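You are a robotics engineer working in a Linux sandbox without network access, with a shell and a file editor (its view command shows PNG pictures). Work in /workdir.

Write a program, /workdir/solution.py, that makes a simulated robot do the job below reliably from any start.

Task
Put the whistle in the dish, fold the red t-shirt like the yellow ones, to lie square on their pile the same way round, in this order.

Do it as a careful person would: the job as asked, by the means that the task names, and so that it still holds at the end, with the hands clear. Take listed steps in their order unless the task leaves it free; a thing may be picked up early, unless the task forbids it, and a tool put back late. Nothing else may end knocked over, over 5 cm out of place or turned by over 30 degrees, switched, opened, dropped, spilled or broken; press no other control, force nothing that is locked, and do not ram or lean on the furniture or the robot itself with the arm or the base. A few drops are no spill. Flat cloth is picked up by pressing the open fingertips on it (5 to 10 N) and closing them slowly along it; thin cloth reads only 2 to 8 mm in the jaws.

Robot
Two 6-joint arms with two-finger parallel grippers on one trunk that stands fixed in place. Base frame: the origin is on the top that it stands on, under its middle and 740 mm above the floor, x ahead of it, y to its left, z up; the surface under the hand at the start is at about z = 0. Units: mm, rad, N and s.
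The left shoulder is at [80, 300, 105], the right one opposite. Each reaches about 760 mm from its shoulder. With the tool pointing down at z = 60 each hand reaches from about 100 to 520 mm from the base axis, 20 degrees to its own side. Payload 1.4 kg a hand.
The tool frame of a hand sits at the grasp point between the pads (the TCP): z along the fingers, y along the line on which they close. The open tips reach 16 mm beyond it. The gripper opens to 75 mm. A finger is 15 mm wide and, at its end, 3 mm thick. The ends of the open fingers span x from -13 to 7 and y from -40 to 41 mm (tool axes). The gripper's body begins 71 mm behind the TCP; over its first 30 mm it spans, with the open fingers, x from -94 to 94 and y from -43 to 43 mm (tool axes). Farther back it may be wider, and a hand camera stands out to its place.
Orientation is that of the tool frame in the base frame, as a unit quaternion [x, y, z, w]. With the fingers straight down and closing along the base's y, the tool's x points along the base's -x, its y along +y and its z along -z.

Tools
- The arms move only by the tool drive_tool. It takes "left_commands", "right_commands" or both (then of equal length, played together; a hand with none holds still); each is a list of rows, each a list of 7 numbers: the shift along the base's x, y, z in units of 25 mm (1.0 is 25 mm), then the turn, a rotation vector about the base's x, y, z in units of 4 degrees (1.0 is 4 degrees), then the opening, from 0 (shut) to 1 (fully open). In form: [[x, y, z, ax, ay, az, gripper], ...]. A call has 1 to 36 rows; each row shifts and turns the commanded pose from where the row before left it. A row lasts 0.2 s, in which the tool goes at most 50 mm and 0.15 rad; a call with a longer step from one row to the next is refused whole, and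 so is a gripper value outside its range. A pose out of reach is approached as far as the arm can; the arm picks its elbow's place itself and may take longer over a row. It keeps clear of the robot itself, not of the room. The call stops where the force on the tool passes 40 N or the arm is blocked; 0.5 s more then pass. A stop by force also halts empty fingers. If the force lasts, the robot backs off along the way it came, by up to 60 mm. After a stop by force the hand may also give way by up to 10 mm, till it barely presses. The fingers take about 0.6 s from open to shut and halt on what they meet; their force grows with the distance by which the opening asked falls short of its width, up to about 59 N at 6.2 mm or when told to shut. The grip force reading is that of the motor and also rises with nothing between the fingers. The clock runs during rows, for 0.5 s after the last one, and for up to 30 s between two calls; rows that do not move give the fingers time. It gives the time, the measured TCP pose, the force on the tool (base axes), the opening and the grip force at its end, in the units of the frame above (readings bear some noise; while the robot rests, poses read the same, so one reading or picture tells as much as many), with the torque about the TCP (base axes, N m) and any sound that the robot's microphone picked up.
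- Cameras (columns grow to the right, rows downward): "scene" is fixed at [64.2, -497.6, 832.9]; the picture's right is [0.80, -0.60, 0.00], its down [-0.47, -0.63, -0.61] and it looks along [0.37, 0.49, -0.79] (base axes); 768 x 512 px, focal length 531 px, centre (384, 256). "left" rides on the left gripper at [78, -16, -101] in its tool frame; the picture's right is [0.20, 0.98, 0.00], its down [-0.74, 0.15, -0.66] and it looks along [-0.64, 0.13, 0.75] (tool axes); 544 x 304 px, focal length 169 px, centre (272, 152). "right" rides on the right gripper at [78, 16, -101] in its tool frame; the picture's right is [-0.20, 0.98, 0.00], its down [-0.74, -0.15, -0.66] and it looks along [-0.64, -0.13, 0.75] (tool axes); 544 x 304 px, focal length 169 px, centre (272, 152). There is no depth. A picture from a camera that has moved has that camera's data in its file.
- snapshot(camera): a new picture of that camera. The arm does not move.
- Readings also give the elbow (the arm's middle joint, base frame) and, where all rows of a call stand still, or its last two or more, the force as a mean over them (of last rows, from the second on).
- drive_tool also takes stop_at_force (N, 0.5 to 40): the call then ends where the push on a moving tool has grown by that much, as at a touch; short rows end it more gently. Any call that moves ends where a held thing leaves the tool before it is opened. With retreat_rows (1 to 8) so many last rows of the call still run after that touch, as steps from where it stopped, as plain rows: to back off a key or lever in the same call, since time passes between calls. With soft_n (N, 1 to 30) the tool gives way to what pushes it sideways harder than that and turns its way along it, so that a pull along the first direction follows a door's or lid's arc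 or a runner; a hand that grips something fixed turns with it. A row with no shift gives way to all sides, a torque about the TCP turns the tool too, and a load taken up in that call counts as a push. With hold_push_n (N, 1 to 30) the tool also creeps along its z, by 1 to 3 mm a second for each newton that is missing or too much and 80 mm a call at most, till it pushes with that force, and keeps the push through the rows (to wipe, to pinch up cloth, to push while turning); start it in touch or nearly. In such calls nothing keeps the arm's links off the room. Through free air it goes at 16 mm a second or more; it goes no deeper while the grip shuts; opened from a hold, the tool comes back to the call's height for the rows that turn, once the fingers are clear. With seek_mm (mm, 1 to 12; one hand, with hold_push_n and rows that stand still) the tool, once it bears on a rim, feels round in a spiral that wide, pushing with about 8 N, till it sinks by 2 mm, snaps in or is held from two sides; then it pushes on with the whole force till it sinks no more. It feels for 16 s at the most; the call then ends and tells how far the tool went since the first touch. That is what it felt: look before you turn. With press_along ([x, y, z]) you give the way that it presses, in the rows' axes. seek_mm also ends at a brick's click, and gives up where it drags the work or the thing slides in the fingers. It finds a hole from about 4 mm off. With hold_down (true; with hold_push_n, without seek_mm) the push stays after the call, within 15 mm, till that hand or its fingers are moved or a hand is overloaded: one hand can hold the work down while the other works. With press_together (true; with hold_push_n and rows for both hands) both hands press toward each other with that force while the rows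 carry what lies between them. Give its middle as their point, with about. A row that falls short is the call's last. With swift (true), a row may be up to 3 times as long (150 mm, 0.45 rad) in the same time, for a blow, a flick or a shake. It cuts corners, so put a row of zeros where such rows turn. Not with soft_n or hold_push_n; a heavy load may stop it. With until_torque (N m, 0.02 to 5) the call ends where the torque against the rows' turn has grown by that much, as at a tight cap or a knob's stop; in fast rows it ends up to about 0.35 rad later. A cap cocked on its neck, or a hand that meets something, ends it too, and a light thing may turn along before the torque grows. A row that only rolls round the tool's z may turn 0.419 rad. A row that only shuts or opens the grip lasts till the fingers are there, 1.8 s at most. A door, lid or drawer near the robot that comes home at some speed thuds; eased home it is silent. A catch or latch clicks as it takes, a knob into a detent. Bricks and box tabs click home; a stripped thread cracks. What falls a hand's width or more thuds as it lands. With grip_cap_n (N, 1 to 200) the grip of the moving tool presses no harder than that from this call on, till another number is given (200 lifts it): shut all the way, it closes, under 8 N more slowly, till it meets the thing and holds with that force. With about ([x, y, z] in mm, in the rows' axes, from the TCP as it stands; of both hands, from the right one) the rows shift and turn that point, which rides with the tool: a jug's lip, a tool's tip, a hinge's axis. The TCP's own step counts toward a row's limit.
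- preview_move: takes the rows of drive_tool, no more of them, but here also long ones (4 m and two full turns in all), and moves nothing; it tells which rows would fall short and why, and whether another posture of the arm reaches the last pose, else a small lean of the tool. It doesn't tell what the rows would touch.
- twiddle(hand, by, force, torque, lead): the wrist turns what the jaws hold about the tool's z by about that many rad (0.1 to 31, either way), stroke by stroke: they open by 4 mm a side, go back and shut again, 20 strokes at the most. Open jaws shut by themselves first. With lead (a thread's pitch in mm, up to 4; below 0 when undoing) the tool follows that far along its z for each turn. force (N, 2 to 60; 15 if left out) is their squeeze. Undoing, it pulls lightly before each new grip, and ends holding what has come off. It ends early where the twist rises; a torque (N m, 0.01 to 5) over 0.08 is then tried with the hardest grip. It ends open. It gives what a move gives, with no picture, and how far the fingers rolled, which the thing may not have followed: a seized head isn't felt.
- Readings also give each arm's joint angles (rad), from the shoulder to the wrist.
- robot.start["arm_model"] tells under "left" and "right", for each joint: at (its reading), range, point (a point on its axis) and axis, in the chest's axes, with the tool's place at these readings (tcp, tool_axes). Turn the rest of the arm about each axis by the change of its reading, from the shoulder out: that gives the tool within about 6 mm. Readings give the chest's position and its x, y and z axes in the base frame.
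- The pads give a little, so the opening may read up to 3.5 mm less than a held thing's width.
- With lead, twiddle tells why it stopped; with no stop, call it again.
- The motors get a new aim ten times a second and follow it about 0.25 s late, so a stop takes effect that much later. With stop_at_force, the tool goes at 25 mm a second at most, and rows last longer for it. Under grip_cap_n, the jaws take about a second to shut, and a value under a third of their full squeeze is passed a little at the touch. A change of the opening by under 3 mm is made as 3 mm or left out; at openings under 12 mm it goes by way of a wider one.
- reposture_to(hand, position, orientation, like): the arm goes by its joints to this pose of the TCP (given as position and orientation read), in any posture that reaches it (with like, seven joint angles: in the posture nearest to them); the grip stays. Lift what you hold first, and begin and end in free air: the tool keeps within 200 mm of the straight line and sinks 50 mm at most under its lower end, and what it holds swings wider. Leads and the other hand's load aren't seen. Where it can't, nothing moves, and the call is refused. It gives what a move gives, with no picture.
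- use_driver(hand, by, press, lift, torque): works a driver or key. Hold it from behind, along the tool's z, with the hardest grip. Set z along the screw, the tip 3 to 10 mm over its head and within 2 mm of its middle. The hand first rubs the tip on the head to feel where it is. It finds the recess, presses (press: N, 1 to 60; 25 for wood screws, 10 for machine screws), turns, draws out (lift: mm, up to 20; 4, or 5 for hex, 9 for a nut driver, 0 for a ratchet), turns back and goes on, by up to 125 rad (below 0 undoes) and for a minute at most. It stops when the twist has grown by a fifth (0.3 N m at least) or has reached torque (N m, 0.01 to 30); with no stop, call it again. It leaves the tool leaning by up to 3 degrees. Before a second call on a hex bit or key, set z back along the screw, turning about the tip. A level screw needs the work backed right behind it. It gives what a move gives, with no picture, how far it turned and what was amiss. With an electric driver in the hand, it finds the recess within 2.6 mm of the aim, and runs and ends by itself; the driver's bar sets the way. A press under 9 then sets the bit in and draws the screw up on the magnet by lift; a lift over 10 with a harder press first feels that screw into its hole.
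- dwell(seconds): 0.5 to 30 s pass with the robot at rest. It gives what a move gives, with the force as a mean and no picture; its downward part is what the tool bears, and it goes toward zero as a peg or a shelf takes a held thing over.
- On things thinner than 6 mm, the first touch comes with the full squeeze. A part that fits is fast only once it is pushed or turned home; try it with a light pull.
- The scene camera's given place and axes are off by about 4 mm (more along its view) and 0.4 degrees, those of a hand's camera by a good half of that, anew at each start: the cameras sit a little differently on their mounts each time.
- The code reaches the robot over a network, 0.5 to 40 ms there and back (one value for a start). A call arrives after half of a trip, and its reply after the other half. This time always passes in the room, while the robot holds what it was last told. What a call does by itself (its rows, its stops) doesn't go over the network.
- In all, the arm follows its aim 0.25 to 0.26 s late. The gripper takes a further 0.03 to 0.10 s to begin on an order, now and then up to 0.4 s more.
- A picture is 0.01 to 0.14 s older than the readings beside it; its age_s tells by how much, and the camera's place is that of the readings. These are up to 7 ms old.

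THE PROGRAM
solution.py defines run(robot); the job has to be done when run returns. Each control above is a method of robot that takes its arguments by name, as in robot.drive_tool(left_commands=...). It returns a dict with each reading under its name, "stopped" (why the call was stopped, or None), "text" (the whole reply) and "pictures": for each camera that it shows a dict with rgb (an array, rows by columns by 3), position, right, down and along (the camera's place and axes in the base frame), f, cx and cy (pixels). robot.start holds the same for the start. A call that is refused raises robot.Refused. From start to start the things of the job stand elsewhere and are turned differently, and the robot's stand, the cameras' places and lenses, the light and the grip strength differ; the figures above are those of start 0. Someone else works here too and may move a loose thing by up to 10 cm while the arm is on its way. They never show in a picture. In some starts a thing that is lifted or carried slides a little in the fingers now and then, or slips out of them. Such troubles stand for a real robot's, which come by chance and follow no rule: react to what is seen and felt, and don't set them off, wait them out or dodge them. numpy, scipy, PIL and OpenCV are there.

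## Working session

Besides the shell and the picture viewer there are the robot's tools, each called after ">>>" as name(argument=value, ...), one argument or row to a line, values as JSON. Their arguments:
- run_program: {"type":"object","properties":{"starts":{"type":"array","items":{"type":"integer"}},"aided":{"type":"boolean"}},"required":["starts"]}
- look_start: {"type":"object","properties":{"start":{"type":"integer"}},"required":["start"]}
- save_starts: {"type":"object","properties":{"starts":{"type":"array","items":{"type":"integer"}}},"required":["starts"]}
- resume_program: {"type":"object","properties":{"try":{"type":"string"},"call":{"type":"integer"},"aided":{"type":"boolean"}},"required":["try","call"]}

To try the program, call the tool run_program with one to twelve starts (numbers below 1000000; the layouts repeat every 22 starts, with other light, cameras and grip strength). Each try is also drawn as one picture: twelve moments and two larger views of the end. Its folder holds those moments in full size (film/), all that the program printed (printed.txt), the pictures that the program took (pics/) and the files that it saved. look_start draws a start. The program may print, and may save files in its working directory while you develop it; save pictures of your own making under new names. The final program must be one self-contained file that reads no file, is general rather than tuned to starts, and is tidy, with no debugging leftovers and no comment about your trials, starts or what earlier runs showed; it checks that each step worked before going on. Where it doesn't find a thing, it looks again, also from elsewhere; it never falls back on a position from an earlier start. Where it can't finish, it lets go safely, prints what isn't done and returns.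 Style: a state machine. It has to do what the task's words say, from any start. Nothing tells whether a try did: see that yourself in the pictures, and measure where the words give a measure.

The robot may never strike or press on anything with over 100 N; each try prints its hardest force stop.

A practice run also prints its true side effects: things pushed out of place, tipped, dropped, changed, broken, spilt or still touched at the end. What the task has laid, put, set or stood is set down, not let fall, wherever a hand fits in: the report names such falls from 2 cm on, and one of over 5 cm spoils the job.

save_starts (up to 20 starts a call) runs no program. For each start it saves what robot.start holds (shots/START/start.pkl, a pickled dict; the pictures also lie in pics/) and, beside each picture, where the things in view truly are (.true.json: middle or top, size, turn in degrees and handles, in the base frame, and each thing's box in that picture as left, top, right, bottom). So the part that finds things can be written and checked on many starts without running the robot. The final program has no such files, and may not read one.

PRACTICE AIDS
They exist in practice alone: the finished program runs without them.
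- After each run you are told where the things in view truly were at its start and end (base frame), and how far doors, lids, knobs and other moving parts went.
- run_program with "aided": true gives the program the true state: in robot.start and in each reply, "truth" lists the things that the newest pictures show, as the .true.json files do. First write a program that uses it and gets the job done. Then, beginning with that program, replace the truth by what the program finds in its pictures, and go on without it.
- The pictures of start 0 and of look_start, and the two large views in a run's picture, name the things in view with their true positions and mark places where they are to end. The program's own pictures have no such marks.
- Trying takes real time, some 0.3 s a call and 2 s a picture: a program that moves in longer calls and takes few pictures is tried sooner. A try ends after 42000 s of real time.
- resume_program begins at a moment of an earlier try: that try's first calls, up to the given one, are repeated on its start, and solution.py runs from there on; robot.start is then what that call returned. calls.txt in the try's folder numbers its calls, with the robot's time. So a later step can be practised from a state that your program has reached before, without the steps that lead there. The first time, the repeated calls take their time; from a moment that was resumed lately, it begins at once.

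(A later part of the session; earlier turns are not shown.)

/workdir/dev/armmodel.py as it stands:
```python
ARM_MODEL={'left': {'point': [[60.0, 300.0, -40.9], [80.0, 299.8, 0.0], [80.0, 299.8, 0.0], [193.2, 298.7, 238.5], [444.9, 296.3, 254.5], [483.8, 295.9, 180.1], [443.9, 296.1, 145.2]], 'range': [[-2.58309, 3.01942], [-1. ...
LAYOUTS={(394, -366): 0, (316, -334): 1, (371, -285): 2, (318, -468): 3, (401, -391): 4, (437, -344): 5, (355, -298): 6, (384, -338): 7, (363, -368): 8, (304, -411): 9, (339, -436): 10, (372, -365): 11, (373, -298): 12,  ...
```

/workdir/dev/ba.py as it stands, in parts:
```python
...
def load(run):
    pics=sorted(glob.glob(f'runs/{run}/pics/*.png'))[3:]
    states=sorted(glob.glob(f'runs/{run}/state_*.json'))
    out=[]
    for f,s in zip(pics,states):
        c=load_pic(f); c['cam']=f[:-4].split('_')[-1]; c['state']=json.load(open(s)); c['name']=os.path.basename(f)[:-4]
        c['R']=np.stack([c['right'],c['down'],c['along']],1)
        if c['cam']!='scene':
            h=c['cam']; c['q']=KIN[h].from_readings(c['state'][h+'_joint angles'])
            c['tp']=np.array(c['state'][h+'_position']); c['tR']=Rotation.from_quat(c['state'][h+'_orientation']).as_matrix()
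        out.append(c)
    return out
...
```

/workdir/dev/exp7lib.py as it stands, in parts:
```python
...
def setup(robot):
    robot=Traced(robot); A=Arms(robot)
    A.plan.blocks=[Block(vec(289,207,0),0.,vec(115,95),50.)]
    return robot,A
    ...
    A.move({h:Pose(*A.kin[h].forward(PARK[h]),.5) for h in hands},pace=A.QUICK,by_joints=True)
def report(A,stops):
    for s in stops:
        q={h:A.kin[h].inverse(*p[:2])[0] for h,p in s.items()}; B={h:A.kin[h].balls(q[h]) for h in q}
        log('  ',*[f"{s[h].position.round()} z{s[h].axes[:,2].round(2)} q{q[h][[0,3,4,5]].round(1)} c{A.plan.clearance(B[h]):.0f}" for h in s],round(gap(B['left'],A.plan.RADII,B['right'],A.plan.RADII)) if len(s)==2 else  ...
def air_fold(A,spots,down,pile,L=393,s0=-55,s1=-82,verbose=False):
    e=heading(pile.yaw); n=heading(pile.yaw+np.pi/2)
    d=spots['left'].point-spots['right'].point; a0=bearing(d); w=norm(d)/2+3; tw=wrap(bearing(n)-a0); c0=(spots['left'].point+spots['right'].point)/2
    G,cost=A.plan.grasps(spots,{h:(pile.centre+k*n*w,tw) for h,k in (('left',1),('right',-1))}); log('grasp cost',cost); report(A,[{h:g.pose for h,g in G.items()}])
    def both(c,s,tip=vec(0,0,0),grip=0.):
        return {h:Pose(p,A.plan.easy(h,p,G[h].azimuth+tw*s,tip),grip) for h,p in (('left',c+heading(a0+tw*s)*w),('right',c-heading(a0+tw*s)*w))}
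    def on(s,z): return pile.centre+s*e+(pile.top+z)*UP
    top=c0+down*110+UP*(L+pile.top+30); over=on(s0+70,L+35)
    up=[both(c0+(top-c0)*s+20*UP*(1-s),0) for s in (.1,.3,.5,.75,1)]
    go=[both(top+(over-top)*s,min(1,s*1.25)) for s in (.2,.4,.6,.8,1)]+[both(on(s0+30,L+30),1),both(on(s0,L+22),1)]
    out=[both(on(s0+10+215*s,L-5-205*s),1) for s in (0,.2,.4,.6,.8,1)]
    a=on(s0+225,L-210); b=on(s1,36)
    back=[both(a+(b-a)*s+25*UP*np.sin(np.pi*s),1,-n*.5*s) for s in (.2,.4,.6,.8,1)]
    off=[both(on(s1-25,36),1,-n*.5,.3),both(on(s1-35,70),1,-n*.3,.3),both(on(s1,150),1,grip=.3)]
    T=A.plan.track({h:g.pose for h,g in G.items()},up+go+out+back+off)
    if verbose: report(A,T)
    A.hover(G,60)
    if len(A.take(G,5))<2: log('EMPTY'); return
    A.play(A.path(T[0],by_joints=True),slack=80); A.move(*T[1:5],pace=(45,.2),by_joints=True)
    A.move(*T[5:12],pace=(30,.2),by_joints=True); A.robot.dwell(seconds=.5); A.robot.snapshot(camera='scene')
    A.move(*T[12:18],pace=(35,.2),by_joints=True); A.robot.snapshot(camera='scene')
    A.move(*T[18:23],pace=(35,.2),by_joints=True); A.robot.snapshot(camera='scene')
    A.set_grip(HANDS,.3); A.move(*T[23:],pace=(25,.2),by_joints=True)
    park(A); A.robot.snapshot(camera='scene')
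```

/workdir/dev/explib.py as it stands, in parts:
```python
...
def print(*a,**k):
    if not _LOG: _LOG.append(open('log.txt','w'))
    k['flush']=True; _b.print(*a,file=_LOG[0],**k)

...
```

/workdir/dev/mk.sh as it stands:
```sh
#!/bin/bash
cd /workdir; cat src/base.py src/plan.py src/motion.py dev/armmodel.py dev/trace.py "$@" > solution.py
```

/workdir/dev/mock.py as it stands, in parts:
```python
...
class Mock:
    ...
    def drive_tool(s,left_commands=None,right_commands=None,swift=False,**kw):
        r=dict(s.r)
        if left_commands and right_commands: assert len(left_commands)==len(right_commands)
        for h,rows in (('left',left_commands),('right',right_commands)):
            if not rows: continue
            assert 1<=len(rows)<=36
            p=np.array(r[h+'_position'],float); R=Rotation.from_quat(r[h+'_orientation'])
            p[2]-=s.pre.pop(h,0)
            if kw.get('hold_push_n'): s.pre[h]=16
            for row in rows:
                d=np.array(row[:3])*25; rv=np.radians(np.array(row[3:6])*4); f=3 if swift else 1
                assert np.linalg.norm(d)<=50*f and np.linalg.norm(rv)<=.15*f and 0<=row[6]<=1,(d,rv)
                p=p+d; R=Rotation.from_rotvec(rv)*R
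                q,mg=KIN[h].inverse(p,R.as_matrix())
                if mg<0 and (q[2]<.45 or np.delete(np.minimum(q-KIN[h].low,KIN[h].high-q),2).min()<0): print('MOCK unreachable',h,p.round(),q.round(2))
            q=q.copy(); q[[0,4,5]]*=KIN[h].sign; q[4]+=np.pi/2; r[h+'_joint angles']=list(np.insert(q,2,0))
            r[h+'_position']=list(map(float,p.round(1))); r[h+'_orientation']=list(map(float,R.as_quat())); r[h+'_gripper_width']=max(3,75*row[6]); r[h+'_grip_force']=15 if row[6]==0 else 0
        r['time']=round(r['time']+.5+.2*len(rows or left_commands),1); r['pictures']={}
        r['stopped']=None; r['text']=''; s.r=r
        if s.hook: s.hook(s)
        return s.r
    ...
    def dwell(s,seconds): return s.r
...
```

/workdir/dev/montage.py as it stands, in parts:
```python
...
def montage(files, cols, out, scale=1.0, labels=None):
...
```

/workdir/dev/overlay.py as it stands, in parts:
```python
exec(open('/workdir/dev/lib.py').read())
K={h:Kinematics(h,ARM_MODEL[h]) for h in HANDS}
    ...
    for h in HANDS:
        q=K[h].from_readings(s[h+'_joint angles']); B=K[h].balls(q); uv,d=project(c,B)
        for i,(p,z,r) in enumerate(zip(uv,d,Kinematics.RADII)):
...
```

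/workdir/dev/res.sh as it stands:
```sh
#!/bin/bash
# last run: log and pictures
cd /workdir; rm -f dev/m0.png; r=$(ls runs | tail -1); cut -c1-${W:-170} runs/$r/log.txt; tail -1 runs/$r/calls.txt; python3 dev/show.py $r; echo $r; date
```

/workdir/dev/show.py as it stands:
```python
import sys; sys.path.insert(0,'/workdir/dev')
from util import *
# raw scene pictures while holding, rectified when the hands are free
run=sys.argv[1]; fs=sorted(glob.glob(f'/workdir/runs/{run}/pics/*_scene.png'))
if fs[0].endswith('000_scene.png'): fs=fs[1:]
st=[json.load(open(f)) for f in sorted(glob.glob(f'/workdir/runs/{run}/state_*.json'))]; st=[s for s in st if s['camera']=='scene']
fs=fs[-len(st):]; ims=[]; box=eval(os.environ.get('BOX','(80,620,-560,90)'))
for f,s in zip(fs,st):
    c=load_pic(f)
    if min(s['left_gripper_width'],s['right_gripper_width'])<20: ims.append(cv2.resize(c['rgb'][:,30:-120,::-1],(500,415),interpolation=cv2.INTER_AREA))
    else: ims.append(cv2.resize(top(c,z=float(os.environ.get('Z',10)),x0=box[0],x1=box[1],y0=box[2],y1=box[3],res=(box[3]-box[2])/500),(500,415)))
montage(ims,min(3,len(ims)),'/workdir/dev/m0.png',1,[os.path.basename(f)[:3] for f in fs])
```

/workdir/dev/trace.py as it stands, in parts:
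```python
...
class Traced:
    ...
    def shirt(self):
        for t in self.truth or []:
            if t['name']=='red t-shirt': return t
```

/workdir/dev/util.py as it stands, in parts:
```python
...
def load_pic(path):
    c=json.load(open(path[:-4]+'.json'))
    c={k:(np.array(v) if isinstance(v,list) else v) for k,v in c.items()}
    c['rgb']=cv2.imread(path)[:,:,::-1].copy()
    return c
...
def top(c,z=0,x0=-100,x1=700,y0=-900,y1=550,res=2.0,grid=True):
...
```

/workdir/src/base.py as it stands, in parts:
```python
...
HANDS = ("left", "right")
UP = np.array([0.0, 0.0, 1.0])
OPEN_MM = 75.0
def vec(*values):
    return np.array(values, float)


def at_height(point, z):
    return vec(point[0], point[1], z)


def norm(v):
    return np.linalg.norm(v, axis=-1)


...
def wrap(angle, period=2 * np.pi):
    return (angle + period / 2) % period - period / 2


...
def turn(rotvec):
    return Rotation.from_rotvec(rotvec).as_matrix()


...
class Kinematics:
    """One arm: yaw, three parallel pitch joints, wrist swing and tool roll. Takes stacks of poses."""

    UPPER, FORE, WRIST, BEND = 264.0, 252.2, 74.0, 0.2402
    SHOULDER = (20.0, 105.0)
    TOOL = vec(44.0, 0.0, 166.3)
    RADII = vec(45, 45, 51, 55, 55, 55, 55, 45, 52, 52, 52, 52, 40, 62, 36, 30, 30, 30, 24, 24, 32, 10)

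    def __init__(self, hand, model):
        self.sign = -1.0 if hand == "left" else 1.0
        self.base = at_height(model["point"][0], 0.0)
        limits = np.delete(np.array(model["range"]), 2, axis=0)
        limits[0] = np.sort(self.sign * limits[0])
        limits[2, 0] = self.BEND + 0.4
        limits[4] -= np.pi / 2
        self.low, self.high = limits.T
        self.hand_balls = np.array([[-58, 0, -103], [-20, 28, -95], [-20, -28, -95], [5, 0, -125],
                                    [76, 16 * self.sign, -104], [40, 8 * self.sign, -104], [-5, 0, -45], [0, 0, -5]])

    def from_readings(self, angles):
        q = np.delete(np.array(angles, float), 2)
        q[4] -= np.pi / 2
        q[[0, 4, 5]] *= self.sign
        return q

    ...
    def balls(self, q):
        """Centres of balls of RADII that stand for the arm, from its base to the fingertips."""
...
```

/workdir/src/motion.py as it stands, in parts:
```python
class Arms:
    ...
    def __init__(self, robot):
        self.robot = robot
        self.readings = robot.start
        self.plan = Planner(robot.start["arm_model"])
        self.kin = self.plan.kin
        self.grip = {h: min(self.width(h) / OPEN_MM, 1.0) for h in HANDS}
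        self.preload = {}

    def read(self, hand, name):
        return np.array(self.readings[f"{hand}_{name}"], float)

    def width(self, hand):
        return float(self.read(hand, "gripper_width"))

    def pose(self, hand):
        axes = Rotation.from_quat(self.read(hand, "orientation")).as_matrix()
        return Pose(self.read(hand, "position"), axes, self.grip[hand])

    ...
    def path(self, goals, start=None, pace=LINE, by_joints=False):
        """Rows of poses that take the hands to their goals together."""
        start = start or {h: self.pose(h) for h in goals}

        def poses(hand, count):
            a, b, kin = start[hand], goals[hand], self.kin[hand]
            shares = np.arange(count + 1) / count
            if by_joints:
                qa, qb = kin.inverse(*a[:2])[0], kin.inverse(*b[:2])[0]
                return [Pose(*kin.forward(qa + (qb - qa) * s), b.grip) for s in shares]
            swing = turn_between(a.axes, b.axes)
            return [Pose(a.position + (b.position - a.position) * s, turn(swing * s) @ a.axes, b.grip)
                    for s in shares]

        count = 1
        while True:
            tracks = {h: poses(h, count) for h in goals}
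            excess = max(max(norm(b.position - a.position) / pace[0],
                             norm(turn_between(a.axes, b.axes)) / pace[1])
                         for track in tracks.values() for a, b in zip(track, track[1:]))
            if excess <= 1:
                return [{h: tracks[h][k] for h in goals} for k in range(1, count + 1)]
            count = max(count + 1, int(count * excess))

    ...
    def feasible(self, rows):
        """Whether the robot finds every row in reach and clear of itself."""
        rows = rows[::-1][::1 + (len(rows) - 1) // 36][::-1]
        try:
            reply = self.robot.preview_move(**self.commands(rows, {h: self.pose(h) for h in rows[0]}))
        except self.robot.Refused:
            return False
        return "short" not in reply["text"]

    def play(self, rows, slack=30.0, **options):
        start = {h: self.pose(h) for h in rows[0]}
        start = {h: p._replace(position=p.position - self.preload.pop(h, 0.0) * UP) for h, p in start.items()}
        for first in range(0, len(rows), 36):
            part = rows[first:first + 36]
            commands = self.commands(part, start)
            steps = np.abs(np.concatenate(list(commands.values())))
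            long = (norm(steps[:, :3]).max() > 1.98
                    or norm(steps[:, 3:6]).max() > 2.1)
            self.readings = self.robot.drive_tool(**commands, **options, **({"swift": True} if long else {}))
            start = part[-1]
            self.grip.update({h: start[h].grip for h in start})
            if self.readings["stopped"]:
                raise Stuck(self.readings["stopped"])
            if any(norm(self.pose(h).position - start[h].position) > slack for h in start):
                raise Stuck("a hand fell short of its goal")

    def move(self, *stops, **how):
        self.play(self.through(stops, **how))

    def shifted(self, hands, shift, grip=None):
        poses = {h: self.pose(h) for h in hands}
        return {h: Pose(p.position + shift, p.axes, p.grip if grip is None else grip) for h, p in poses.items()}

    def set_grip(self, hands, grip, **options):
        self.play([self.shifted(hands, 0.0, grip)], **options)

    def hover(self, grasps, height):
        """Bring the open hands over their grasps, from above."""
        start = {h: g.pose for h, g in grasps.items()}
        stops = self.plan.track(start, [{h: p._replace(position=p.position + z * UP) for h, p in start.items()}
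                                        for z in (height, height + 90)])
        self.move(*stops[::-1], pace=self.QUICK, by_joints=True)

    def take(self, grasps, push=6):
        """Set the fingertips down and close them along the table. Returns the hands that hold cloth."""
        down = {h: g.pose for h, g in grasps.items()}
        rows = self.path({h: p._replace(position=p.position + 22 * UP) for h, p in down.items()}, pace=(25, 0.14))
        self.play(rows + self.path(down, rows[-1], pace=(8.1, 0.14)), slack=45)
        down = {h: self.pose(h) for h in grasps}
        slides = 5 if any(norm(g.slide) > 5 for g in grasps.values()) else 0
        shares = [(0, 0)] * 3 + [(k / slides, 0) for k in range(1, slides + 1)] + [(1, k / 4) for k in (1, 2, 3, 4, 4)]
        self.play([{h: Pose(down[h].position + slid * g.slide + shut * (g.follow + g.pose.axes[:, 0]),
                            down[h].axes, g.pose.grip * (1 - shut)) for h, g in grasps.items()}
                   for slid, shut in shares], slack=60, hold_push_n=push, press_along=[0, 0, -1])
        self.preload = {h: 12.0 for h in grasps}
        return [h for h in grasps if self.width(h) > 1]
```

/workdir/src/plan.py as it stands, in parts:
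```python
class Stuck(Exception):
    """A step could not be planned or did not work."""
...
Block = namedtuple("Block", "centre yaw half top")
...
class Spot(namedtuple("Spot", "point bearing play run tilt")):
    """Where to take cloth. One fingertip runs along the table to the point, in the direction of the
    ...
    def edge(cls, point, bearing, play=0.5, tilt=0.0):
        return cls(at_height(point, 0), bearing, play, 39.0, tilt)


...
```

View /workdir/dev/m1.png

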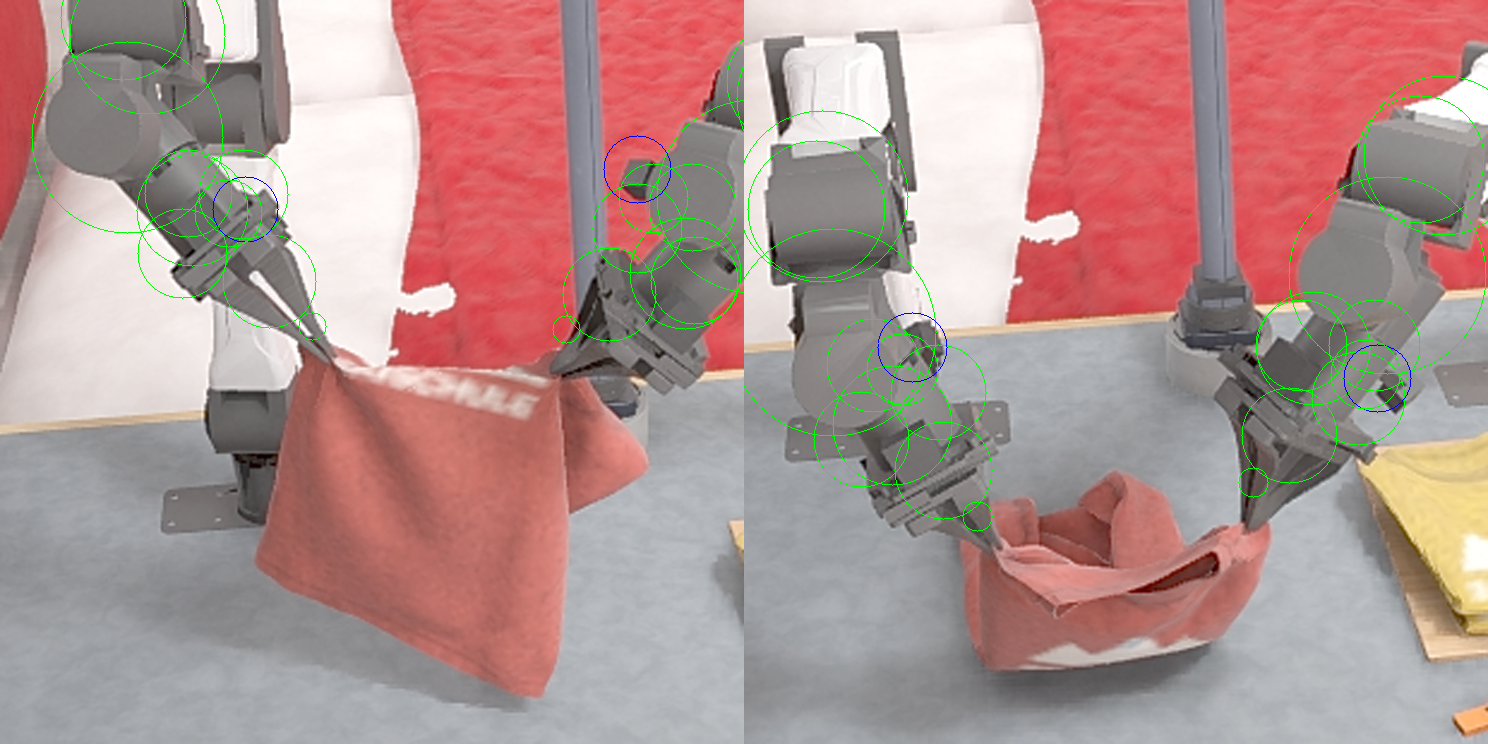

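```bash
cd /workdir; python3 - <<'EOF'
s=open('src/base.py').read()
a=s.index("    RADII = vec("); b=s.index("\n",a)
s=s[:a]+"    RADII = vec(45, 45, 51, 55, 55, 55, 55, 45, 52, 52, 52, 52, 48, 58, 42, 28, 28, 28, 28, 26, 22, 32, 12)"+s[b:]
a=s.index("        self.hand_balls = "); b=s.index("\n\n",a)
s=s[:a]+"""        self.hand_balls = np.array([[-48, 0, -108]] + [[x, y, -72] for x in (-60, -25) for y in (-42, 42)]
                                   + [[86, 17 * self.sign, -110], [35, 8 * self.sign, -115], [-15, 0, -35], [0, 0, 4]])"""+s[b:]
open('src/base.py','w').write(s)
s=open('src/motion.py').read()
s=s.replace("""        self.grip = {h: min(self.width(h) / OPEN_MM, 1.0) for h in HANDS}
        self.preload = {}
""","""        self.grip = {h: min(self.width(h) / OPEN_MM, 1.0) for h in HANDS}
        self.aim = {h: self.pose(h) for h in HANDS}
""")
s=s.replace("start = start or {h: self.pose(h) for h in goals}","start = start or self.aim")
s=s.replace("self.commands(rows, {h: self.pose(h) for h in rows[0]})","self.commands(rows, self.aim)")
a=s.index("    def play("); b=s.index("    def move(")
s=s[:a]+'''    def settle(self, hands, sunk=0.0):
        """Take the measured poses as the ones aimed at, or as lying so far over them."""
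        self.aim.update(self.shifted(hands, -sunk * UP))

    def play(self, rows, slack=45.0, **options):
        for first in range(0, len(rows), 36):
            part = rows[first:first + 36]
            commands = self.commands(part, self.aim)
            steps = np.abs(np.concatenate(list(commands.values())))
            long = norm(steps[:, :3]).max() > 1.98 or norm(steps[:, 3:6]).max() > 2.1
            self.readings = self.robot.drive_tool(**commands, **options, **({"swift": True} if long else {}))
            self.aim.update(part[-1])
            self.grip.update({h: p.grip for h, p in part[-1].items()})
            short = any(norm(self.pose(h).position - p.position) > slack for h, p in part[-1].items())
            if self.readings["stopped"] or short:
                self.settle(part[-1])
                raise Stuck(self.readings["stopped"] or "a hand fell short of its goal")

'''+s[b:]
s=s.replace("self.play([self.shifted(hands, 0.0, grip)], **options)","self.play([{h: self.aim[h]._replace(grip=grip) for h in hands}], **options)")
s=s.replace("        self.move(*stops[::-1], pace=self.QUICK, by_joints=True)\n","        self.move(*stops[::-1], pace=self.QUICK, by_joints=True)\n        self.settle(grasps)\n")
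s=s.replace("""        down = {h: self.pose(h) for h in grasps}
        slides""","""        slides""")
s=s.replace("self.preload = {h: 12.0 for h in grasps}","self.settle(grasps, 12.0)")
open('src/motion.py','w').write(s)
s=open('dev/exp7lib.py').read()
s=s.replace("A.plan.blocks=[Block(vec(289,207,0),0.,vec(115,95),50.)]","A.plan.blocks=[Block(vec(289,207,0),0.,vec(120,100),55.)]")
s=s.replace("slack=80); A.move(*T[1:5]","slack=80); A.settle(HANDS); A.move(*T[1:5]")
s=s.replace("def report(A,stops):\n    for s in stops:","def report(A,stops):\n    for s in stops[::3]:")
open('dev/exp7lib.py','w').write(s)
EOF
cat > dev/exp7.py <<'EOF'
def run(robot):
    robot,A=setup(robot)
    air_fold(A,{'left':Spot.edge((207,28),-1.3,.4,.5),'right':Spot.edge((357,20),-1.95,.4,.5)},vec(0,-1,0),Block(vec(289,207,0),.017,vec(115,95),50.),verbose=True)
    robot.dwell(seconds=.5)
EOF
dev/mk.sh dev/exp7lib.py dev/exp7.py; time python3 dev/mock.py 4 | cut -c1-190 | grep -v '^\['
```

```text
=== start 4
grasp cost 1.5064844822187076
   [188.  41.  28.] z[ 0.48  0.06 -0.88] q[-1.3  0.8 -0.5 -2. ] c19 [366.  35.  24.] z[-0.13  0.05 -0.99] q[ 0.9  1.3 -0.1 -1.9] c23 38
   [204.  17.  65.] z[ 0.34 -0.13 -0.93] q[-1.1  0.8 -0.2 -1.7] c47 [360.   9.  65.] z[-0.29  0.2  -0.93] q[ 0.8  1.4 -0.4 -2. ] c82 26
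   [204. -54. 360.] z[ 0.35 -0.72 -0.6 ] q[-1.   1.   0.1 -1.7] c50 [360. -63. 360.] z[ 0.37  0.6  -0.71] q[ 0.7  1.3 -0.2 -1.6] c103 31
   [237.  88. 475.] z[ 0.64 -0.71 -0.29] q[-0.7  1.1  0.1 -0.6] c91 [345. -25. 475.] z[ 0.68  0.66 -0.32] q[ 0.9  1.   0.2 -1.2] c103 71
   [303. 285. 478.] z[ 0.95 -0.1  -0.31] q[-0.3  1.2 -0.2  0.6] c91 [305. 129. 478.] z[ 0.5   0.86 -0.08] q[ 1.1  0.6  0.  -0.2] c101 69
   [243. 284. 438.] z[ 0.9  -0.13 -0.42] q[-0.4  1.4 -0.3  0.5] c94 [245. 128. 438.] z[ 0.44  0.86 -0.27] q[ 1.2  0.8  0.1 -0.3] c76 65
   [372. 287. 315.] z[ 0.61 -0.03 -0.79] q[-0.2  1.3 -0.1  0.7] c85 [374. 130. 315.] z[ 0.48  0.71 -0.52] q[ 1.   0.9 -0.  -0.3] c98 35
   [407. 287. 218.] z[ 0.48  0.05 -0.88] q[-0.2  1.1 -0.1  0.7] c81 [410. 131. 218.] z[ 0.44  0.61 -0.66] q[ 0.9  0.8 -0.  -0.7] c96 34
   [256. 285. 130.] z[ 0.29 -0.05 -0.96] q[-0.2  1.1 -0.   0.6] c41 [259. 128. 130.] z[ 0.2   0.56 -0.8 ] q[ 1.2  0.7 -0.  -0.4] c92 32
   [171. 283. 120.] z[ 0.17 -0.17 -0.97] q[-0.3  1.4  0.1  0.9] c23 [173. 127. 120.] z[ 0.27  0.45 -0.85] q[ 1.4  0.8  0.2 -0.3] c27 27

real	0m0.972s
user	0m1.042s
sys	0m0.100s
```

>>> resume_program(
  try="029_start4",
  call=72,
  aided=true,
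)

```text
start 4: the program ran to its end; ended at 139 s after 17 calls; force stops 0; side effects: none; picture: runs/037_start4/film.png
truly, at the start (base frame, mm): whistle middle [488.0, 130.0, 11.0], turned 105.0 degrees; dish top [506.0, 265.0, 4.0], turned -18.0 degrees; red t-shirt middle [401.0, -391.0, 28.0], its own corners (two of the hem, then the upper outer ends) [[405.0, -331.0, 36.0], [426.0, -384.0, 1.0], [391.0, -445.0, 1.0], [363.0, -290.0, 15.0]], the middle of its top edge [341.0, -391.0, 2.0], 20% lying open; dish middle [506.0, 265.0, 9.0], turned -18.0 degrees; folded yellow t-shirt middle [289.0, 207.0, 39.0], turned 91.0 degrees; folded yellow t-shirt middle [285.0, 209.0, 18.0], turned 90.0 degrees; laundry board middle [288.0, 208.0, 4.0], turned 91.0 degrees
truly, at the end (base frame, mm): whistle middle [488.0, 130.0, 11.0], turned 105.0 degrees; dish top [506.0, 265.0, 4.0], turned -18.0 degrees; red t-shirt middle [306.0, 217.0, 60.0], its own corners (two of the hem, then the upper outer ends) [[271.0, 160.0, 51.0], [218.0, 297.0, 51.0], [322.0, 230.0, 54.0], [362.0, 107.0, 17.0]], the middle of its top edge [210.0, 219.0, 51.0], 29% lying open
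```

```bash
cd /workdir; W=150 Z=62 BOX="(100,480,-20,436)" dev/res.sh | grep '^\['
```

```text
[1] w3 t112.6 | l [196, 38, 93] F[0, -1, 1] w40.8 g0 | r [371, 33, 80] F[-1, 0, 0] w41.3 g0 
[2] w8 t114.1 | l [185, 38, 29] F[0, 0, 1] w40.8 g0 | r [364, 38, 32] F[-1, -1, 1] w41.3 g0 
[3] w33 t117.2 | l [195, 28, 25] F[-2, 3, 5] w3.2 g12 | r [363, 30, 15] F[0, 2, 6] w1.6 g58 
[4] w42 t118.2 | l [203, 17, 66] F[-1, 1, -1] w3.1 g12 | r [352, -2, 54] F[-2, 0, -1] w1.6 g58 
[5] w82 t121.1 | l [208, -83, 473] F[-1, 1, -4] w3.0 g11 | r [362, -86, 473] F[-1, 0, -3] w1.6 g58 
[6] w123 t125.4 | l [233, 282, 473] F[1, 1, 0] w2.9 g11 | r [241, 133, 468] F[0, -1, -1] w1.6 g58 
[7] w128 t126.4 | l [233, 281, 473] F[1, 0, 0] w2.9 g11 | r [240, 133, 468] F[1, 1, 1] w1.6 g58 
[8] snap 1 scene {'own_corners': [[271.0, 160.0, 51.0], [209.0, 288.0, 51.0], [199.0, 215.0, 351.0], [263.0, 106.0, 295.0]], 'neck': [270.0, 212.0, 42
[9] w150 t129.2 | l [457, 283, 242] F[0, -1, 2] w2.9 g11 | r [455, 131, 249] F[-2, -3, -2] w1.6 g58 
[10] snap 2 scene {'own_corners': [[273.0, 160.0, 51.0], [220.0, 297.0, 51.0], [416.0, 208.0, 123.0], [448.0, 92.0, 76.0]], 'neck': [492.0, 215.0, 207
[11] w189 t132.3 | l [215, 283, 93] F[3, 1, 2] w2.8 g10 | r [214, 129, 94] F[1, 0, -1] w1.6 g58 
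[12] snap 3 scene {'own_corners': [[270.0, 160.0, 51.0], [218.0, 297.0, 51.0], [322.0, 230.0, 55.0], [362.0, 106.0, 18.0]], 'neck': [214.0, 219.0, 81.
[13] w200 t133.2 | l [214, 282, 92] F[1, 0, 1] w22.8 g0 | r [212, 129, 94] F[0, 1, 0] w22.6 g0 
[14] w213 t135.3 | l [207, 280, 202] F[0, 0, -1] w22.8 g0 | r [210, 130, 200] F[0, 0, -1] w22.6 g0 
[15] w215 t138.0 | l [198, 510, 444] F[1, 0, -3] w37.8 g0 | r [203, -516, 456] F[1, 1, -2] w37.6 g0 
[16] snap 4 scene {'own_corners': [[271.0, 160.0, 51.0], [218.0, 297.0, 51.0], [322.0, 230.0, 54.0], [362.0, 107.0, 17.0]], 'neck': [210.0, 219.0, 51.
[17] w216 t139.0 | l [198, 510, 444] F[1, -1, -3] w37.8 g0 | r [202, -515, 457] F[0, 0, 0] w37.6 g0 
```

View /workdir/dev/m0.png

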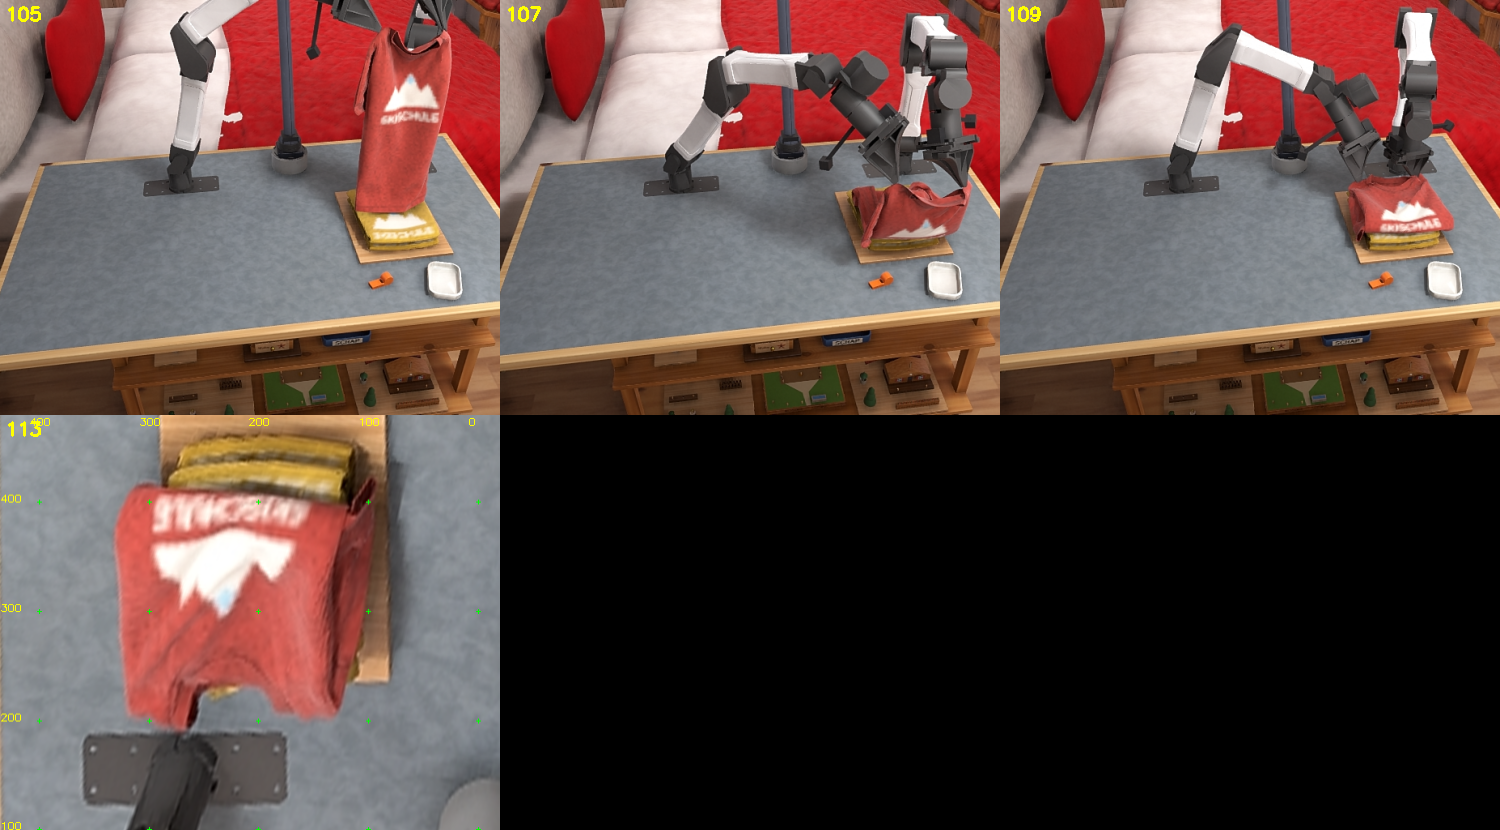

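```bash
cd /workdir; sed -n '/^def run/,$p' runs/006_start4/solution.py; grep -n "^def " runs/006_start4/solution.py | tail -20; sed -n '/^def drag/,/^def [a-z]*(/p' runs/006_start4/solution.py | head -50; ls runs/006_start4/pics | tr '\n' ' '
```

```text
def run(robot):
    b=Bot(robot)
    s=b.shirt(); c=np.array(s['centre']); oc=np.array(s['own_corners']); n=layout(b)
    kind,step={20:('hem',45),5:('hem',90),6:('hem',135),2:('hem',65),4:('side',45),0:('side',90),15:('side',60),17:('side',130),8:('chain',50),7:('chain',90),16:('chain',50),21:('chain',90)}[n]
    print(n,kind,step)
    look(b)
    if kind=='chain': p=c+vec(0,0,35)
    else:
        p=oc[0]+unit((c-oc[0])*vec(1,1,0))*3; p[2]=oc[0][2]+3
    R=b.best('right',p+vec(0,0,100))
    L=tool_frame(-0.9,np.radians(50)); pl=b.kin['left'].base+heading(-0.7)*250+vec(0,0,250)
    b.go([({'right':(p+vec(0,0,110),R,0.4),'left':(pl,L,0.5)},FAST)],'over',swift=True)
    b.go([({'right':(p,R,0.4)},{})],'down')
    b.setgrip({'right':0},grip_cap_n=200)
    if kind=='chain':
        for it in range(3):
            p,R=b.cmd['right']
            last=it==2
            y0,y1=(-30,-560) if last else (-450,40)
            top=vec(330,y0,560); Rt=b.best('right',top)
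            b.go([({'right':(p+vec(0,0,80),R,0)},{}),({'right':(top,Rt,0)},FAST)],'lift',swift=True)
            b.snap('scene')
            z0=560-min(min(q[2] for q in b.shirt()['own_corners']),b.shirt()['neck'][2])
            legs=[]
            for s in np.linspace(0,1,5):
                q=vec(330,y0+(y1-y0)*s,z0+(40-z0)*s); legs.append(({'right':(q,b.best('right',q,leans=np.radians(np.arange(20,131,5)),want=.1),0)},dict(step=step,ang=.4)))
            b.go(legs,'lay',swift=True)
            b.setgrip({'right':.5})
            b.go([({'right':(b.cmd['right'][0]+UP*100,b.cmd['right'][1],None)},dict(joint=True))],'off')
            pics=look(b)
            P=xred(pics[0]); d=vec(0,np.sign(y0-y1))
            tip=P[np.argmax(P@d)]; near=P[np.linalg.norm(P-tip,axis=1)<30].mean(0)
            print('tip',tip,near)
            if it==1: break
            q=vec(*near,15)
            pinch(b,{'right':(q,b.best('right',q+UP*70))})
        return
    top=vec(380,-120,620); Rt=b.best('right',top)
    b.go([({'right':(p+vec(0,0,100),R,0)},{}),({'right':(top,Rt,0)},FAST)],'lift',swift=True)
    robot.dwell(seconds=1); b.n+=1
    b.snap('scene','left')
    j=1 if kind=='hem' else 3
    q=np.array(b.shirt()['own_corners'][j]); q[2]+=8
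    Rl=b.best('left',q,leans=np.radians([80,90,70,100,60,50,40]))
    b.go([({'left':(q-Rl[:,2]*90,Rl,0.7)},FAST)],'pre',swift=True)
    b.snap('scene','left')
    q=np.array(b.shirt()['own_corners'][j]); q[2]+=8
    b.go([({'left':(q+Rl[:,2]*3,Rl,0.7)},{})],'in')
    b.snap('left')
    b.setgrip({'left':0},grip_cap_n=200)
    yc=-110 if kind=='hem' else -220
    w=130 if kind=='hem' else 170
    for k in range(8):
        pr=vec(380,yc-w,500); pl=vec(380,yc+w,500)
        b.go([({'right':(pr,b.best('right',pr),0),'left':(pl,b.best('left',pl),0)},dict(joint=True))],'spread')
        F=(b.r['right_force'][1]-b.r['left_force'][1])/2
        if F>4: break
        w+=15
    b.snap('scene')
    w=(b.pose('left')[0][1]-b.pose('right')[0][1])/2+3
    if kind=='hem': lay(b,yc+w,yc-w,600,170,400,step)
    else: lay(b,yc+w,yc-w,580,150,400,step)
11:def vec(*values):
15:def unit(v):
19:def heading(angle):
23:def wrap(angle, period=2 * np.pi):
27:def other(hand):
31:def turn(rotvec):
35:def turn_between(r0, r1):
39:def tool_frame(azimuth, lean=0.0, roll=0.0):
106:def print(*a,**k):
206:def layout(b):
208:def xproject(c,P):
211:def xred(c,z=3):
223:def look(b,hands=HANDS):
226:def pinch(b,targets,g=0.5,push=6,rows=4,above=70):
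233:def lay(b,yl,yr,x0,x1,z0,step,z1=30):
247:def run(robot):
000_left.json 000_left.png 000_right.json 000_right.png 000_scene.json 000_scene.png 002_scene.json 002_scene.png 003_left.json 003_left.png 004_right.json 004_right.png 011_scene.json 011_scene.png 012_left.json 012_left.png 014_scene.json 014_scene.png 015_left.json 015_left.png 017_left.json 017_left.png 025_scene.json 025_scene.png 027_scene.json 027_scene.png 029_scene.json 029_scene.png 033_scene.json 033_scene.png 034_left.json 034_left.png 035_right.json 035_right.png 
```

```bash
cd /workdir; cat > src/vision.py <<'EOF'


class Grid:
    """Square cells over a part of the table; the first index runs along x, the second along y."""

    def __init__(self, low, high, cell):
        self.low, self.cell = at_height(low, 0), cell
        steps = [np.arange(a, b, cell) for a, b in zip(low[:2], high[:2])]
        self.points = np.stack(np.meshgrid(*steps, [0.0], indexing="ij"), axis=-1)[:, :, 0]

    def sample(self, image, points, order=0):
        index = np.moveaxis((points - self.low)[..., :2], -1, 0) / self.cell
        return ndimage.map_coordinates(image.astype(np.float32), index, order=order, mode="nearest")

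    def depth(self, mask):
        """Distance to the outline of the mask: above zero inside it, below zero outside."""
        inside, outside = (cv2.distanceTransform(np.uint8(m), cv2.DIST_L2, 5) for m in (mask, ~mask))
        return np.where(mask, inside - 0.5, 0.5 - outside) * self.cell

    def disc(self, radius):
        size = 2 * int(radius / self.cell + 0.5) + 1
        return cv2.getStructuringElement(cv2.MORPH_ELLIPSE, (size, size))

    def opened(self, mask, radius):
        return cv2.morphologyEx(np.uint8(mask), cv2.MORPH_OPEN, self.disc(radius)) > 0

    def closed(self, mask, radius):
        return cv2.morphologyEx(np.uint8(mask), cv2.MORPH_CLOSE, self.disc(radius)) > 0

    def grown(self, mask, radius):
        return cv2.dilate(np.uint8(mask), self.disc(radius)) > 0

    def rectangle(self, mask):
        """Centre, bearing of the long side, and half of the length and width of the tightest rectangle."""
        centre, size, angle = cv2.minAreaRect(np.float32(self.points[mask][:, :2]))
        angle = np.radians(angle) + (np.pi / 2 if size[0] < size[1] else 0)
        return at_height(centre, 0), wrap(angle, np.pi), (vec(max(size), min(size)) + self.cell) / 2


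TABLE = Grid((40, -800), (680, 500), 2.5)


def blobs(mask):
    """The connected parts of a mask, largest first."""
    labels, count = ndimage.label(mask)
    sizes = np.bincount(labels.ravel())[1:]
    return [labels == k + 1 for k in np.argsort(-sizes)[:min(count, 8)]]


class Picture:
    """A camera picture, with the robot's own parts blanked out."""

    def __init__(self, data, balls, radii, gripper=None):
        self.rgb = np.asarray(data["rgb"])
        self.position = np.array(data["position"], float)
        self.axes = np.array([data["right"], data["down"], data["along"]], float)
        self.focal, self.centre = data["f"], vec(data["cx"], data["cy"]) - 0.5
        self.clear = np.full(self.rgb.shape[:2], 255, np.uint8)
        for pixel, depth, radius in zip(*self.project(balls), radii):
            if depth > radius + 20:
                stretch = np.hypot(1, norm(pixel - self.centre) / self.focal)
                cv2.circle(self.clear, np.int32(pixel).tolist(), int((radius + 8) * self.focal / depth * stretch), 0, -1)
        if gripper is not None:
            hull = cv2.convexHull(np.int32(self.project(gripper)[0]))
            cv2.fillConvexPoly(self.clear, hull, 0)
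            cv2.polylines(self.clear, [hull], True, 0, 13)

    def project(self, points, axes=None):
        local = (points - self.position) @ (self.axes if axes is None else axes).T
        return self.centre + self.focal * local[..., :2] / np.maximum(local[..., 2:], 1), local[..., 2]

    def at_level(self, points, z):
        """Where the lines of sight through these points meet the level z."""
        rays = points - self.position
        return self.position + rays * (z - self.position[2]) / rays[..., 2:]

    def flatten(self, grid, z):
        """Logarithms of the colours seen on the level z, and how well each cell is seen (0: not at all)."""
        points = grid.points + z * UP
        pixels, depth = self.project(points)
        pixels = np.float32(np.clip(pixels, -9, 9999))
        colours = cv2.remap(np.float32(self.rgb), pixels, None, cv2.INTER_LINEAR, borderMode=cv2.BORDER_REPLICATE)
        seen = (cv2.remap(self.clear, pixels, None, cv2.INTER_LINEAR) == 255) & (depth > 1)
        distance = norm(points - self.position)
        steepness = (self.position[2] - z) / distance
        return np.log(colours + 8), seen * (steepness > 0.35) * steepness ** 2 * self.focal / distance


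class View:
    """What one picture shows on a level, sorted by colour against the table top's own."""

    def __init__(self, picture, grid, z, neutral):
        self.picture, self.grid = picture, grid
        colours, self.quality = picture.flatten(grid, z)
        self.seen = self.quality > 0
        colours = colours - neutral
        self.light = colours.mean(axis=-1)
        red_green, green_blue = colours[..., 0] - colours[..., 1], colours[..., 1] - colours[..., 2]
        grey = (np.abs(red_green) < 0.22) & (np.abs(green_blue) < 0.22)
        self.red = self.seen & (red_green - green_blue > 0.35) & (red_green > 0.45)
        self.yellow = self.seen & (green_blue - red_green > 0.25) & (green_blue > 0.45)
        self.orange = self.seen & (red_green > 0.5) & (green_blue > 0.42) & (self.light > -0.3)
        self.white = self.seen & (np.abs(red_green) < 0.4) & (np.abs(green_blue) < 0.25) & (self.light > 0.33)
        self.bare = self.seen & grey & (np.abs(self.light) < 0.4)


def table_colour(picture):
    """The commonest grey on the table."""
    colours, quality = picture.flatten(TABLE, 0)
    colours = colours[(quality > 0) & (TABLE.points[..., 0] > 110) & (TABLE.points[..., 0] < 500)]
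    colours = colours[np.abs(np.diff(colours)).max(axis=1) < 0.25]
    return np.median(colours, axis=0) if len(colours) > 500 else None


def grain(view):
    """The fine pattern of the bare table top."""
    bare = np.float32(~view.grid.grown(~view.bare, 8))
    fine, coarse = (cv2.GaussianBlur(np.float32(view.light) * bare, (0, 0), s)
                    / (cv2.GaussianBlur(bare, (0, 0), s) + 1e-6) for s in (1.2, 7))
    return np.clip(fine - coarse, -0.05, 0.05) * bare, bare


def register(picture, neutral, reference):
    """The turn that makes a hand camera's picture of the table's pattern match the reference, or None."""
    target, covered = grain(reference)
    nominal, rotvec, side = picture.axes, np.zeros(3), 16
    for reach in (26, 6):
        picture.axes = nominal @ turn(rotvec).T
        pattern, bare = grain(View(picture, TABLE, 0, neutral))
        padded, pairs = np.pad(target, reach), []
        for i in range(side, len(bare) - side, 12):
            for j in range(side, len(bare[0]) - side, 12):
                patch = np.s_[i - side:i + side, j - side:j + side]
                if bare[patch].mean() > 0.7 and covered[patch].mean() > 0.6:
                    window = padded[i - side:i + side + 2 * reach, j - side:j + side + 2 * reach]
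                    _, score, _, at = cv2.minMaxLoc(cv2.matchTemplate(window, pattern[patch], cv2.TM_CCOEFF_NORMED))
                    if score > 0.4:
                        pairs.append(TABLE.points[i, j] + np.outer((0, TABLE.cell), vec(at[1] - reach, at[0] - reach, 0)))
        picture.axes = nominal
        if len(pairs) < 10:
            return None
        rays = np.array(pairs) - picture.position
        seen, true = np.swapaxes(rays / norm(rays)[..., None], 0, 1)
        guesses = [Rotation.align_vectors(true[[k, k - len(pairs) // 3]], seen[[k, k - len(pairs) // 3]])[0]
                   for k in range(0, len(pairs), 1 + len(pairs) // 60)]
        agree = max((norm(guess.apply(seen) - true) < 0.014 for guess in guesses), key=np.sum)
        if agree.sum() < 10:
            return None
        rotvec = (Rotation.align_vectors(true[agree], seen[agree])[0] * Rotation.from_rotvec(rotvec)).as_rotvec()
        log("reg", len(pairs), agree.sum(), np.degrees(rotvec).round(1))
    return turn(rotvec) if norm(rotvec) < 0.2 else None
EOF
cat > dev/lib.py <<'EOF'
import sys; sys.path.insert(0,'/workdir/dev')
from util import *
log=print
for _f in ('src/base.py','src/plan.py','src/motion.py','src/vision.py','src/shirt.py','dev/armmodel.py'):
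    if os.path.exists('/workdir/'+_f): exec(open('/workdir/'+_f).read())
KIN={h:Kinematics(h,ARM_MODEL[h]) for h in HANDS}
def disp(im): return np.ascontiguousarray(im[::-1,::-1])
EOF
cat > dev/t_reg.py <<'EOF'
exec(open('/workdir/dev/lib.py').read())
import time
def mkpic(f,s,cam):
    B=[KIN[h].balls(KIN[h].from_readings(s[h+'_joint angles'])) for h in HANDS]; R=[Kinematics.RADII]*2; g=None
    if cam!='scene':
        k=HANDS.index(cam); B[k]=B[k][:12]; R[k]=R[k][:12]
        ax=Rotation.from_quat(s[cam+'_orientation']).as_matrix(); w=s[cam+'_gripper_width']/2
        pts=np.array([(x,sg*y,z) for sg in (-1,1) for x,y,z in ((8,w+4,18),(-14,w+4,18),(-2,w+22,-62),(-80,w+30,-55),(-10,62,-75),(-10,55,-105),(-80,55,-130))])
        g=np.array(s[cam+'_position'])+pts@ax.T
    pole=np.array([[0,0,z] for z in range(30,900,25)])
    return Picture(load_pic(f),np.vstack(B+[pole]),np.concatenate(R+[np.where(pole[:,2]<130,45,18)]),g)
ims=[]
for run in ('007_start3','007_start8','007_start9','007_start26'):
    fs=sorted(glob.glob(f'runs/{run}/pics/*.png')); fs=[f for f in fs if '000_' not in f]
    st=[json.load(open(f)) for f in sorted(glob.glob(f'runs/{run}/state_*.json'))]
    ref=None
    for f,s in list(zip(fs,st))[:16]:
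        cam=f[:-4].split('_')[-1]; p=mkpic(f,s,cam); n=table_colour(p)
        if cam=='scene':
            ref=View(p,TABLE,0,n)
            if '002' in f: ims.append(disp(np.uint8(np.dstack([grain(ref)[0]*2500+128]*3))))
            continue
        if n is None or int(f.split('/')[-1][:3]) not in (15,16,18,19,21,22): continue
        t=time.time(); print(f,n.round(2)); R=register(p,n,ref); print('  ',None if R is None else 'ok',round(time.time()-t,2))
        if '019' in f or '018' in f:
            if R is not None: p.axes=p.axes@R.T
            ims.append(disp(np.uint8(np.dstack([grain(View(p,TABLE,0,n))[0]*2500+128]*3))))
        if run=='007_start3' and ('016' in f or '015' in f): cv2.imwrite(f'/tmp/{cam}.png',np.where(p.clear[...,None]>0,p.rgb,p.rgb//2+np.uint8([0,100,0]))[...,::-1])
montage(ims[:9]+[cv2.resize(cv2.imread(f'/tmp/{c}.png'),(520,256)) for c in HANDS],3,'dev/m1.png',1,['']*11)
EOF
python3 dev/t_reg.py 2>&1 | paste -sd' ' | sed 's/runs\//\n/g' | cut -c1-170
```

```text
007_start3/pics/015_left.png [4.82 4.87 4.91] reg 31 29 [-3.5  2.   0.6] reg 34 34 [-3.4  2.1  0.7]    ok 0.07 
007_start3/pics/016_right.png [4.81 4.87 4.9 ]    None 0.02 
007_start3/pics/018_left.png [4.78 4.83 4.87] reg 29 26 [-1.5  1.4  1.7] reg 34 34 [-1.5  1.3  1.7]    ok 0.06 
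007_start3/pics/019_right.png [4.86 4.92 4.94]    None 0.03 
007_start3/pics/021_left.png [4.77 4.83 4.86] reg 26 23 [-0.8  0.   0.8] reg 27 27 [-0.8 -0.   0.8]    ok 0.07 
007_start3/pics/022_right.png [4.89 4.95 4.97] reg 17 15 [ 0.6  0.7 -0.1] reg 24 24 [0.7 0.6 0. ]    ok 0.06 
007_start8/pics/015_left.png [4.88 4.97 5.06] reg 152 151 [-0.3  0.  -0.7] reg 153 153 [-0.2  0.  -0.7]    ok 0.11 
007_start8/pics/016_right.png [4.8  4.94 5.  ] reg 126 126 [-2.5  1.7  0.2] reg 132 132 [-2.5  1.7  0.1]    ok 0.11 
007_start8/pics/018_left.png [4.89 4.98 5.07] reg 155 153 [ 0.1 -0.1  0. ] reg 155 155 [ 0.1 -0.2 -0. ]    ok 0.11 
007_start8/pics/019_right.png [4.8  4.93 4.98] reg 69 69 [-2.1  0.5  0.1] reg 64 64 [-2.   0.5  0. ]    ok 0.08 
007_start8/pics/021_left.png [4.93 5.02 5.11] reg 148 148 [ 0.1 -0.2 -0.2] reg 148 148 [ 0.1 -0.2 -0.1]    ok 0.12 
007_start8/pics/022_right.png [4.79 4.93 4.98] reg 132 130 [-1.9 -0.4  0.2] reg 125 125 [-1.9 -0.4  0.2]    ok 0.1 
007_start9/pics/015_left.png [5.01 5.03 5.02] reg 100 87 [-4.1 -0.7 -0.3] reg 135 120 [-4.2 -0.7  0. ]    ok 0.11 
007_start9/pics/016_right.png [4.99 5.04 5.05] reg 108 107 [3.7 1.8 0.2] reg 123 123 [3.7 1.8 0.2]    ok 0.1 
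007_start9/pics/018_left.png [4.89 4.91 4.9 ] reg 115 111 [-1.6 -1.3  0.8] reg 129 128 [-1.6 -1.4  0.8]    ok 0.1 
007_start9/pics/019_right.png [5.11 5.15 5.16] reg 68 65 [0.7 4.9 0.3] reg 71 71 [0.6 4.8 0.5]    ok 0.08 
007_start9/pics/021_left.png [4.92 4.93 4.92] reg 96 84 [-0.7 -2.3  0.5] reg 104 95 [-0.7 -2.3  0.5]    ok 0.09 
007_start9/pics/022_right.png [5.02 5.07 5.08] reg 104 99 [-4.   3.   0.5] reg 112 112 [-4.   3.   0.5]    ok 0.1 
007_start26/pics/015_left.png [4.83 4.9  4.93] reg 144 142 [ 4.2 -3.  -1.3] reg 142 142 [ 4.2 -2.9 -1.3]    ok 0.11 
007_start26/pics/016_right.png [4.86 4.92 4.96] reg 145 144 [-1.8  0.8 -1.4] reg 130 130 [-1.8  0.8 -1.4]    ok 0.1 
007_start26/pics/018_left.png [4.86 4.93 4.96] reg 158 147 [ 3.6 -2.  -0.3] reg 167 146 [ 3.7 -2.  -0.2]    ok 0.12 
007_start26/pics/019_right.png [4.9  4.96 4.99] reg 68 68 [-1.3 -1.1 -1.3] reg 62 62 [-1.2 -1.  -1.4]    ok 0.08 
007_start26/pics/021_left.png [4.94 5.   5.03] reg 154 152 [ 3.6 -0.7 -0.8] reg 159 156 [ 3.6 -0.7 -0.9]    ok 0.12 
007_start26/pics/022_right.png [4.91 4.98 5.01] reg 133 133 [-0.6 -2.  -1.6] reg 136 136 [-0.6 -2.  -1.6]    ok 0.11
```

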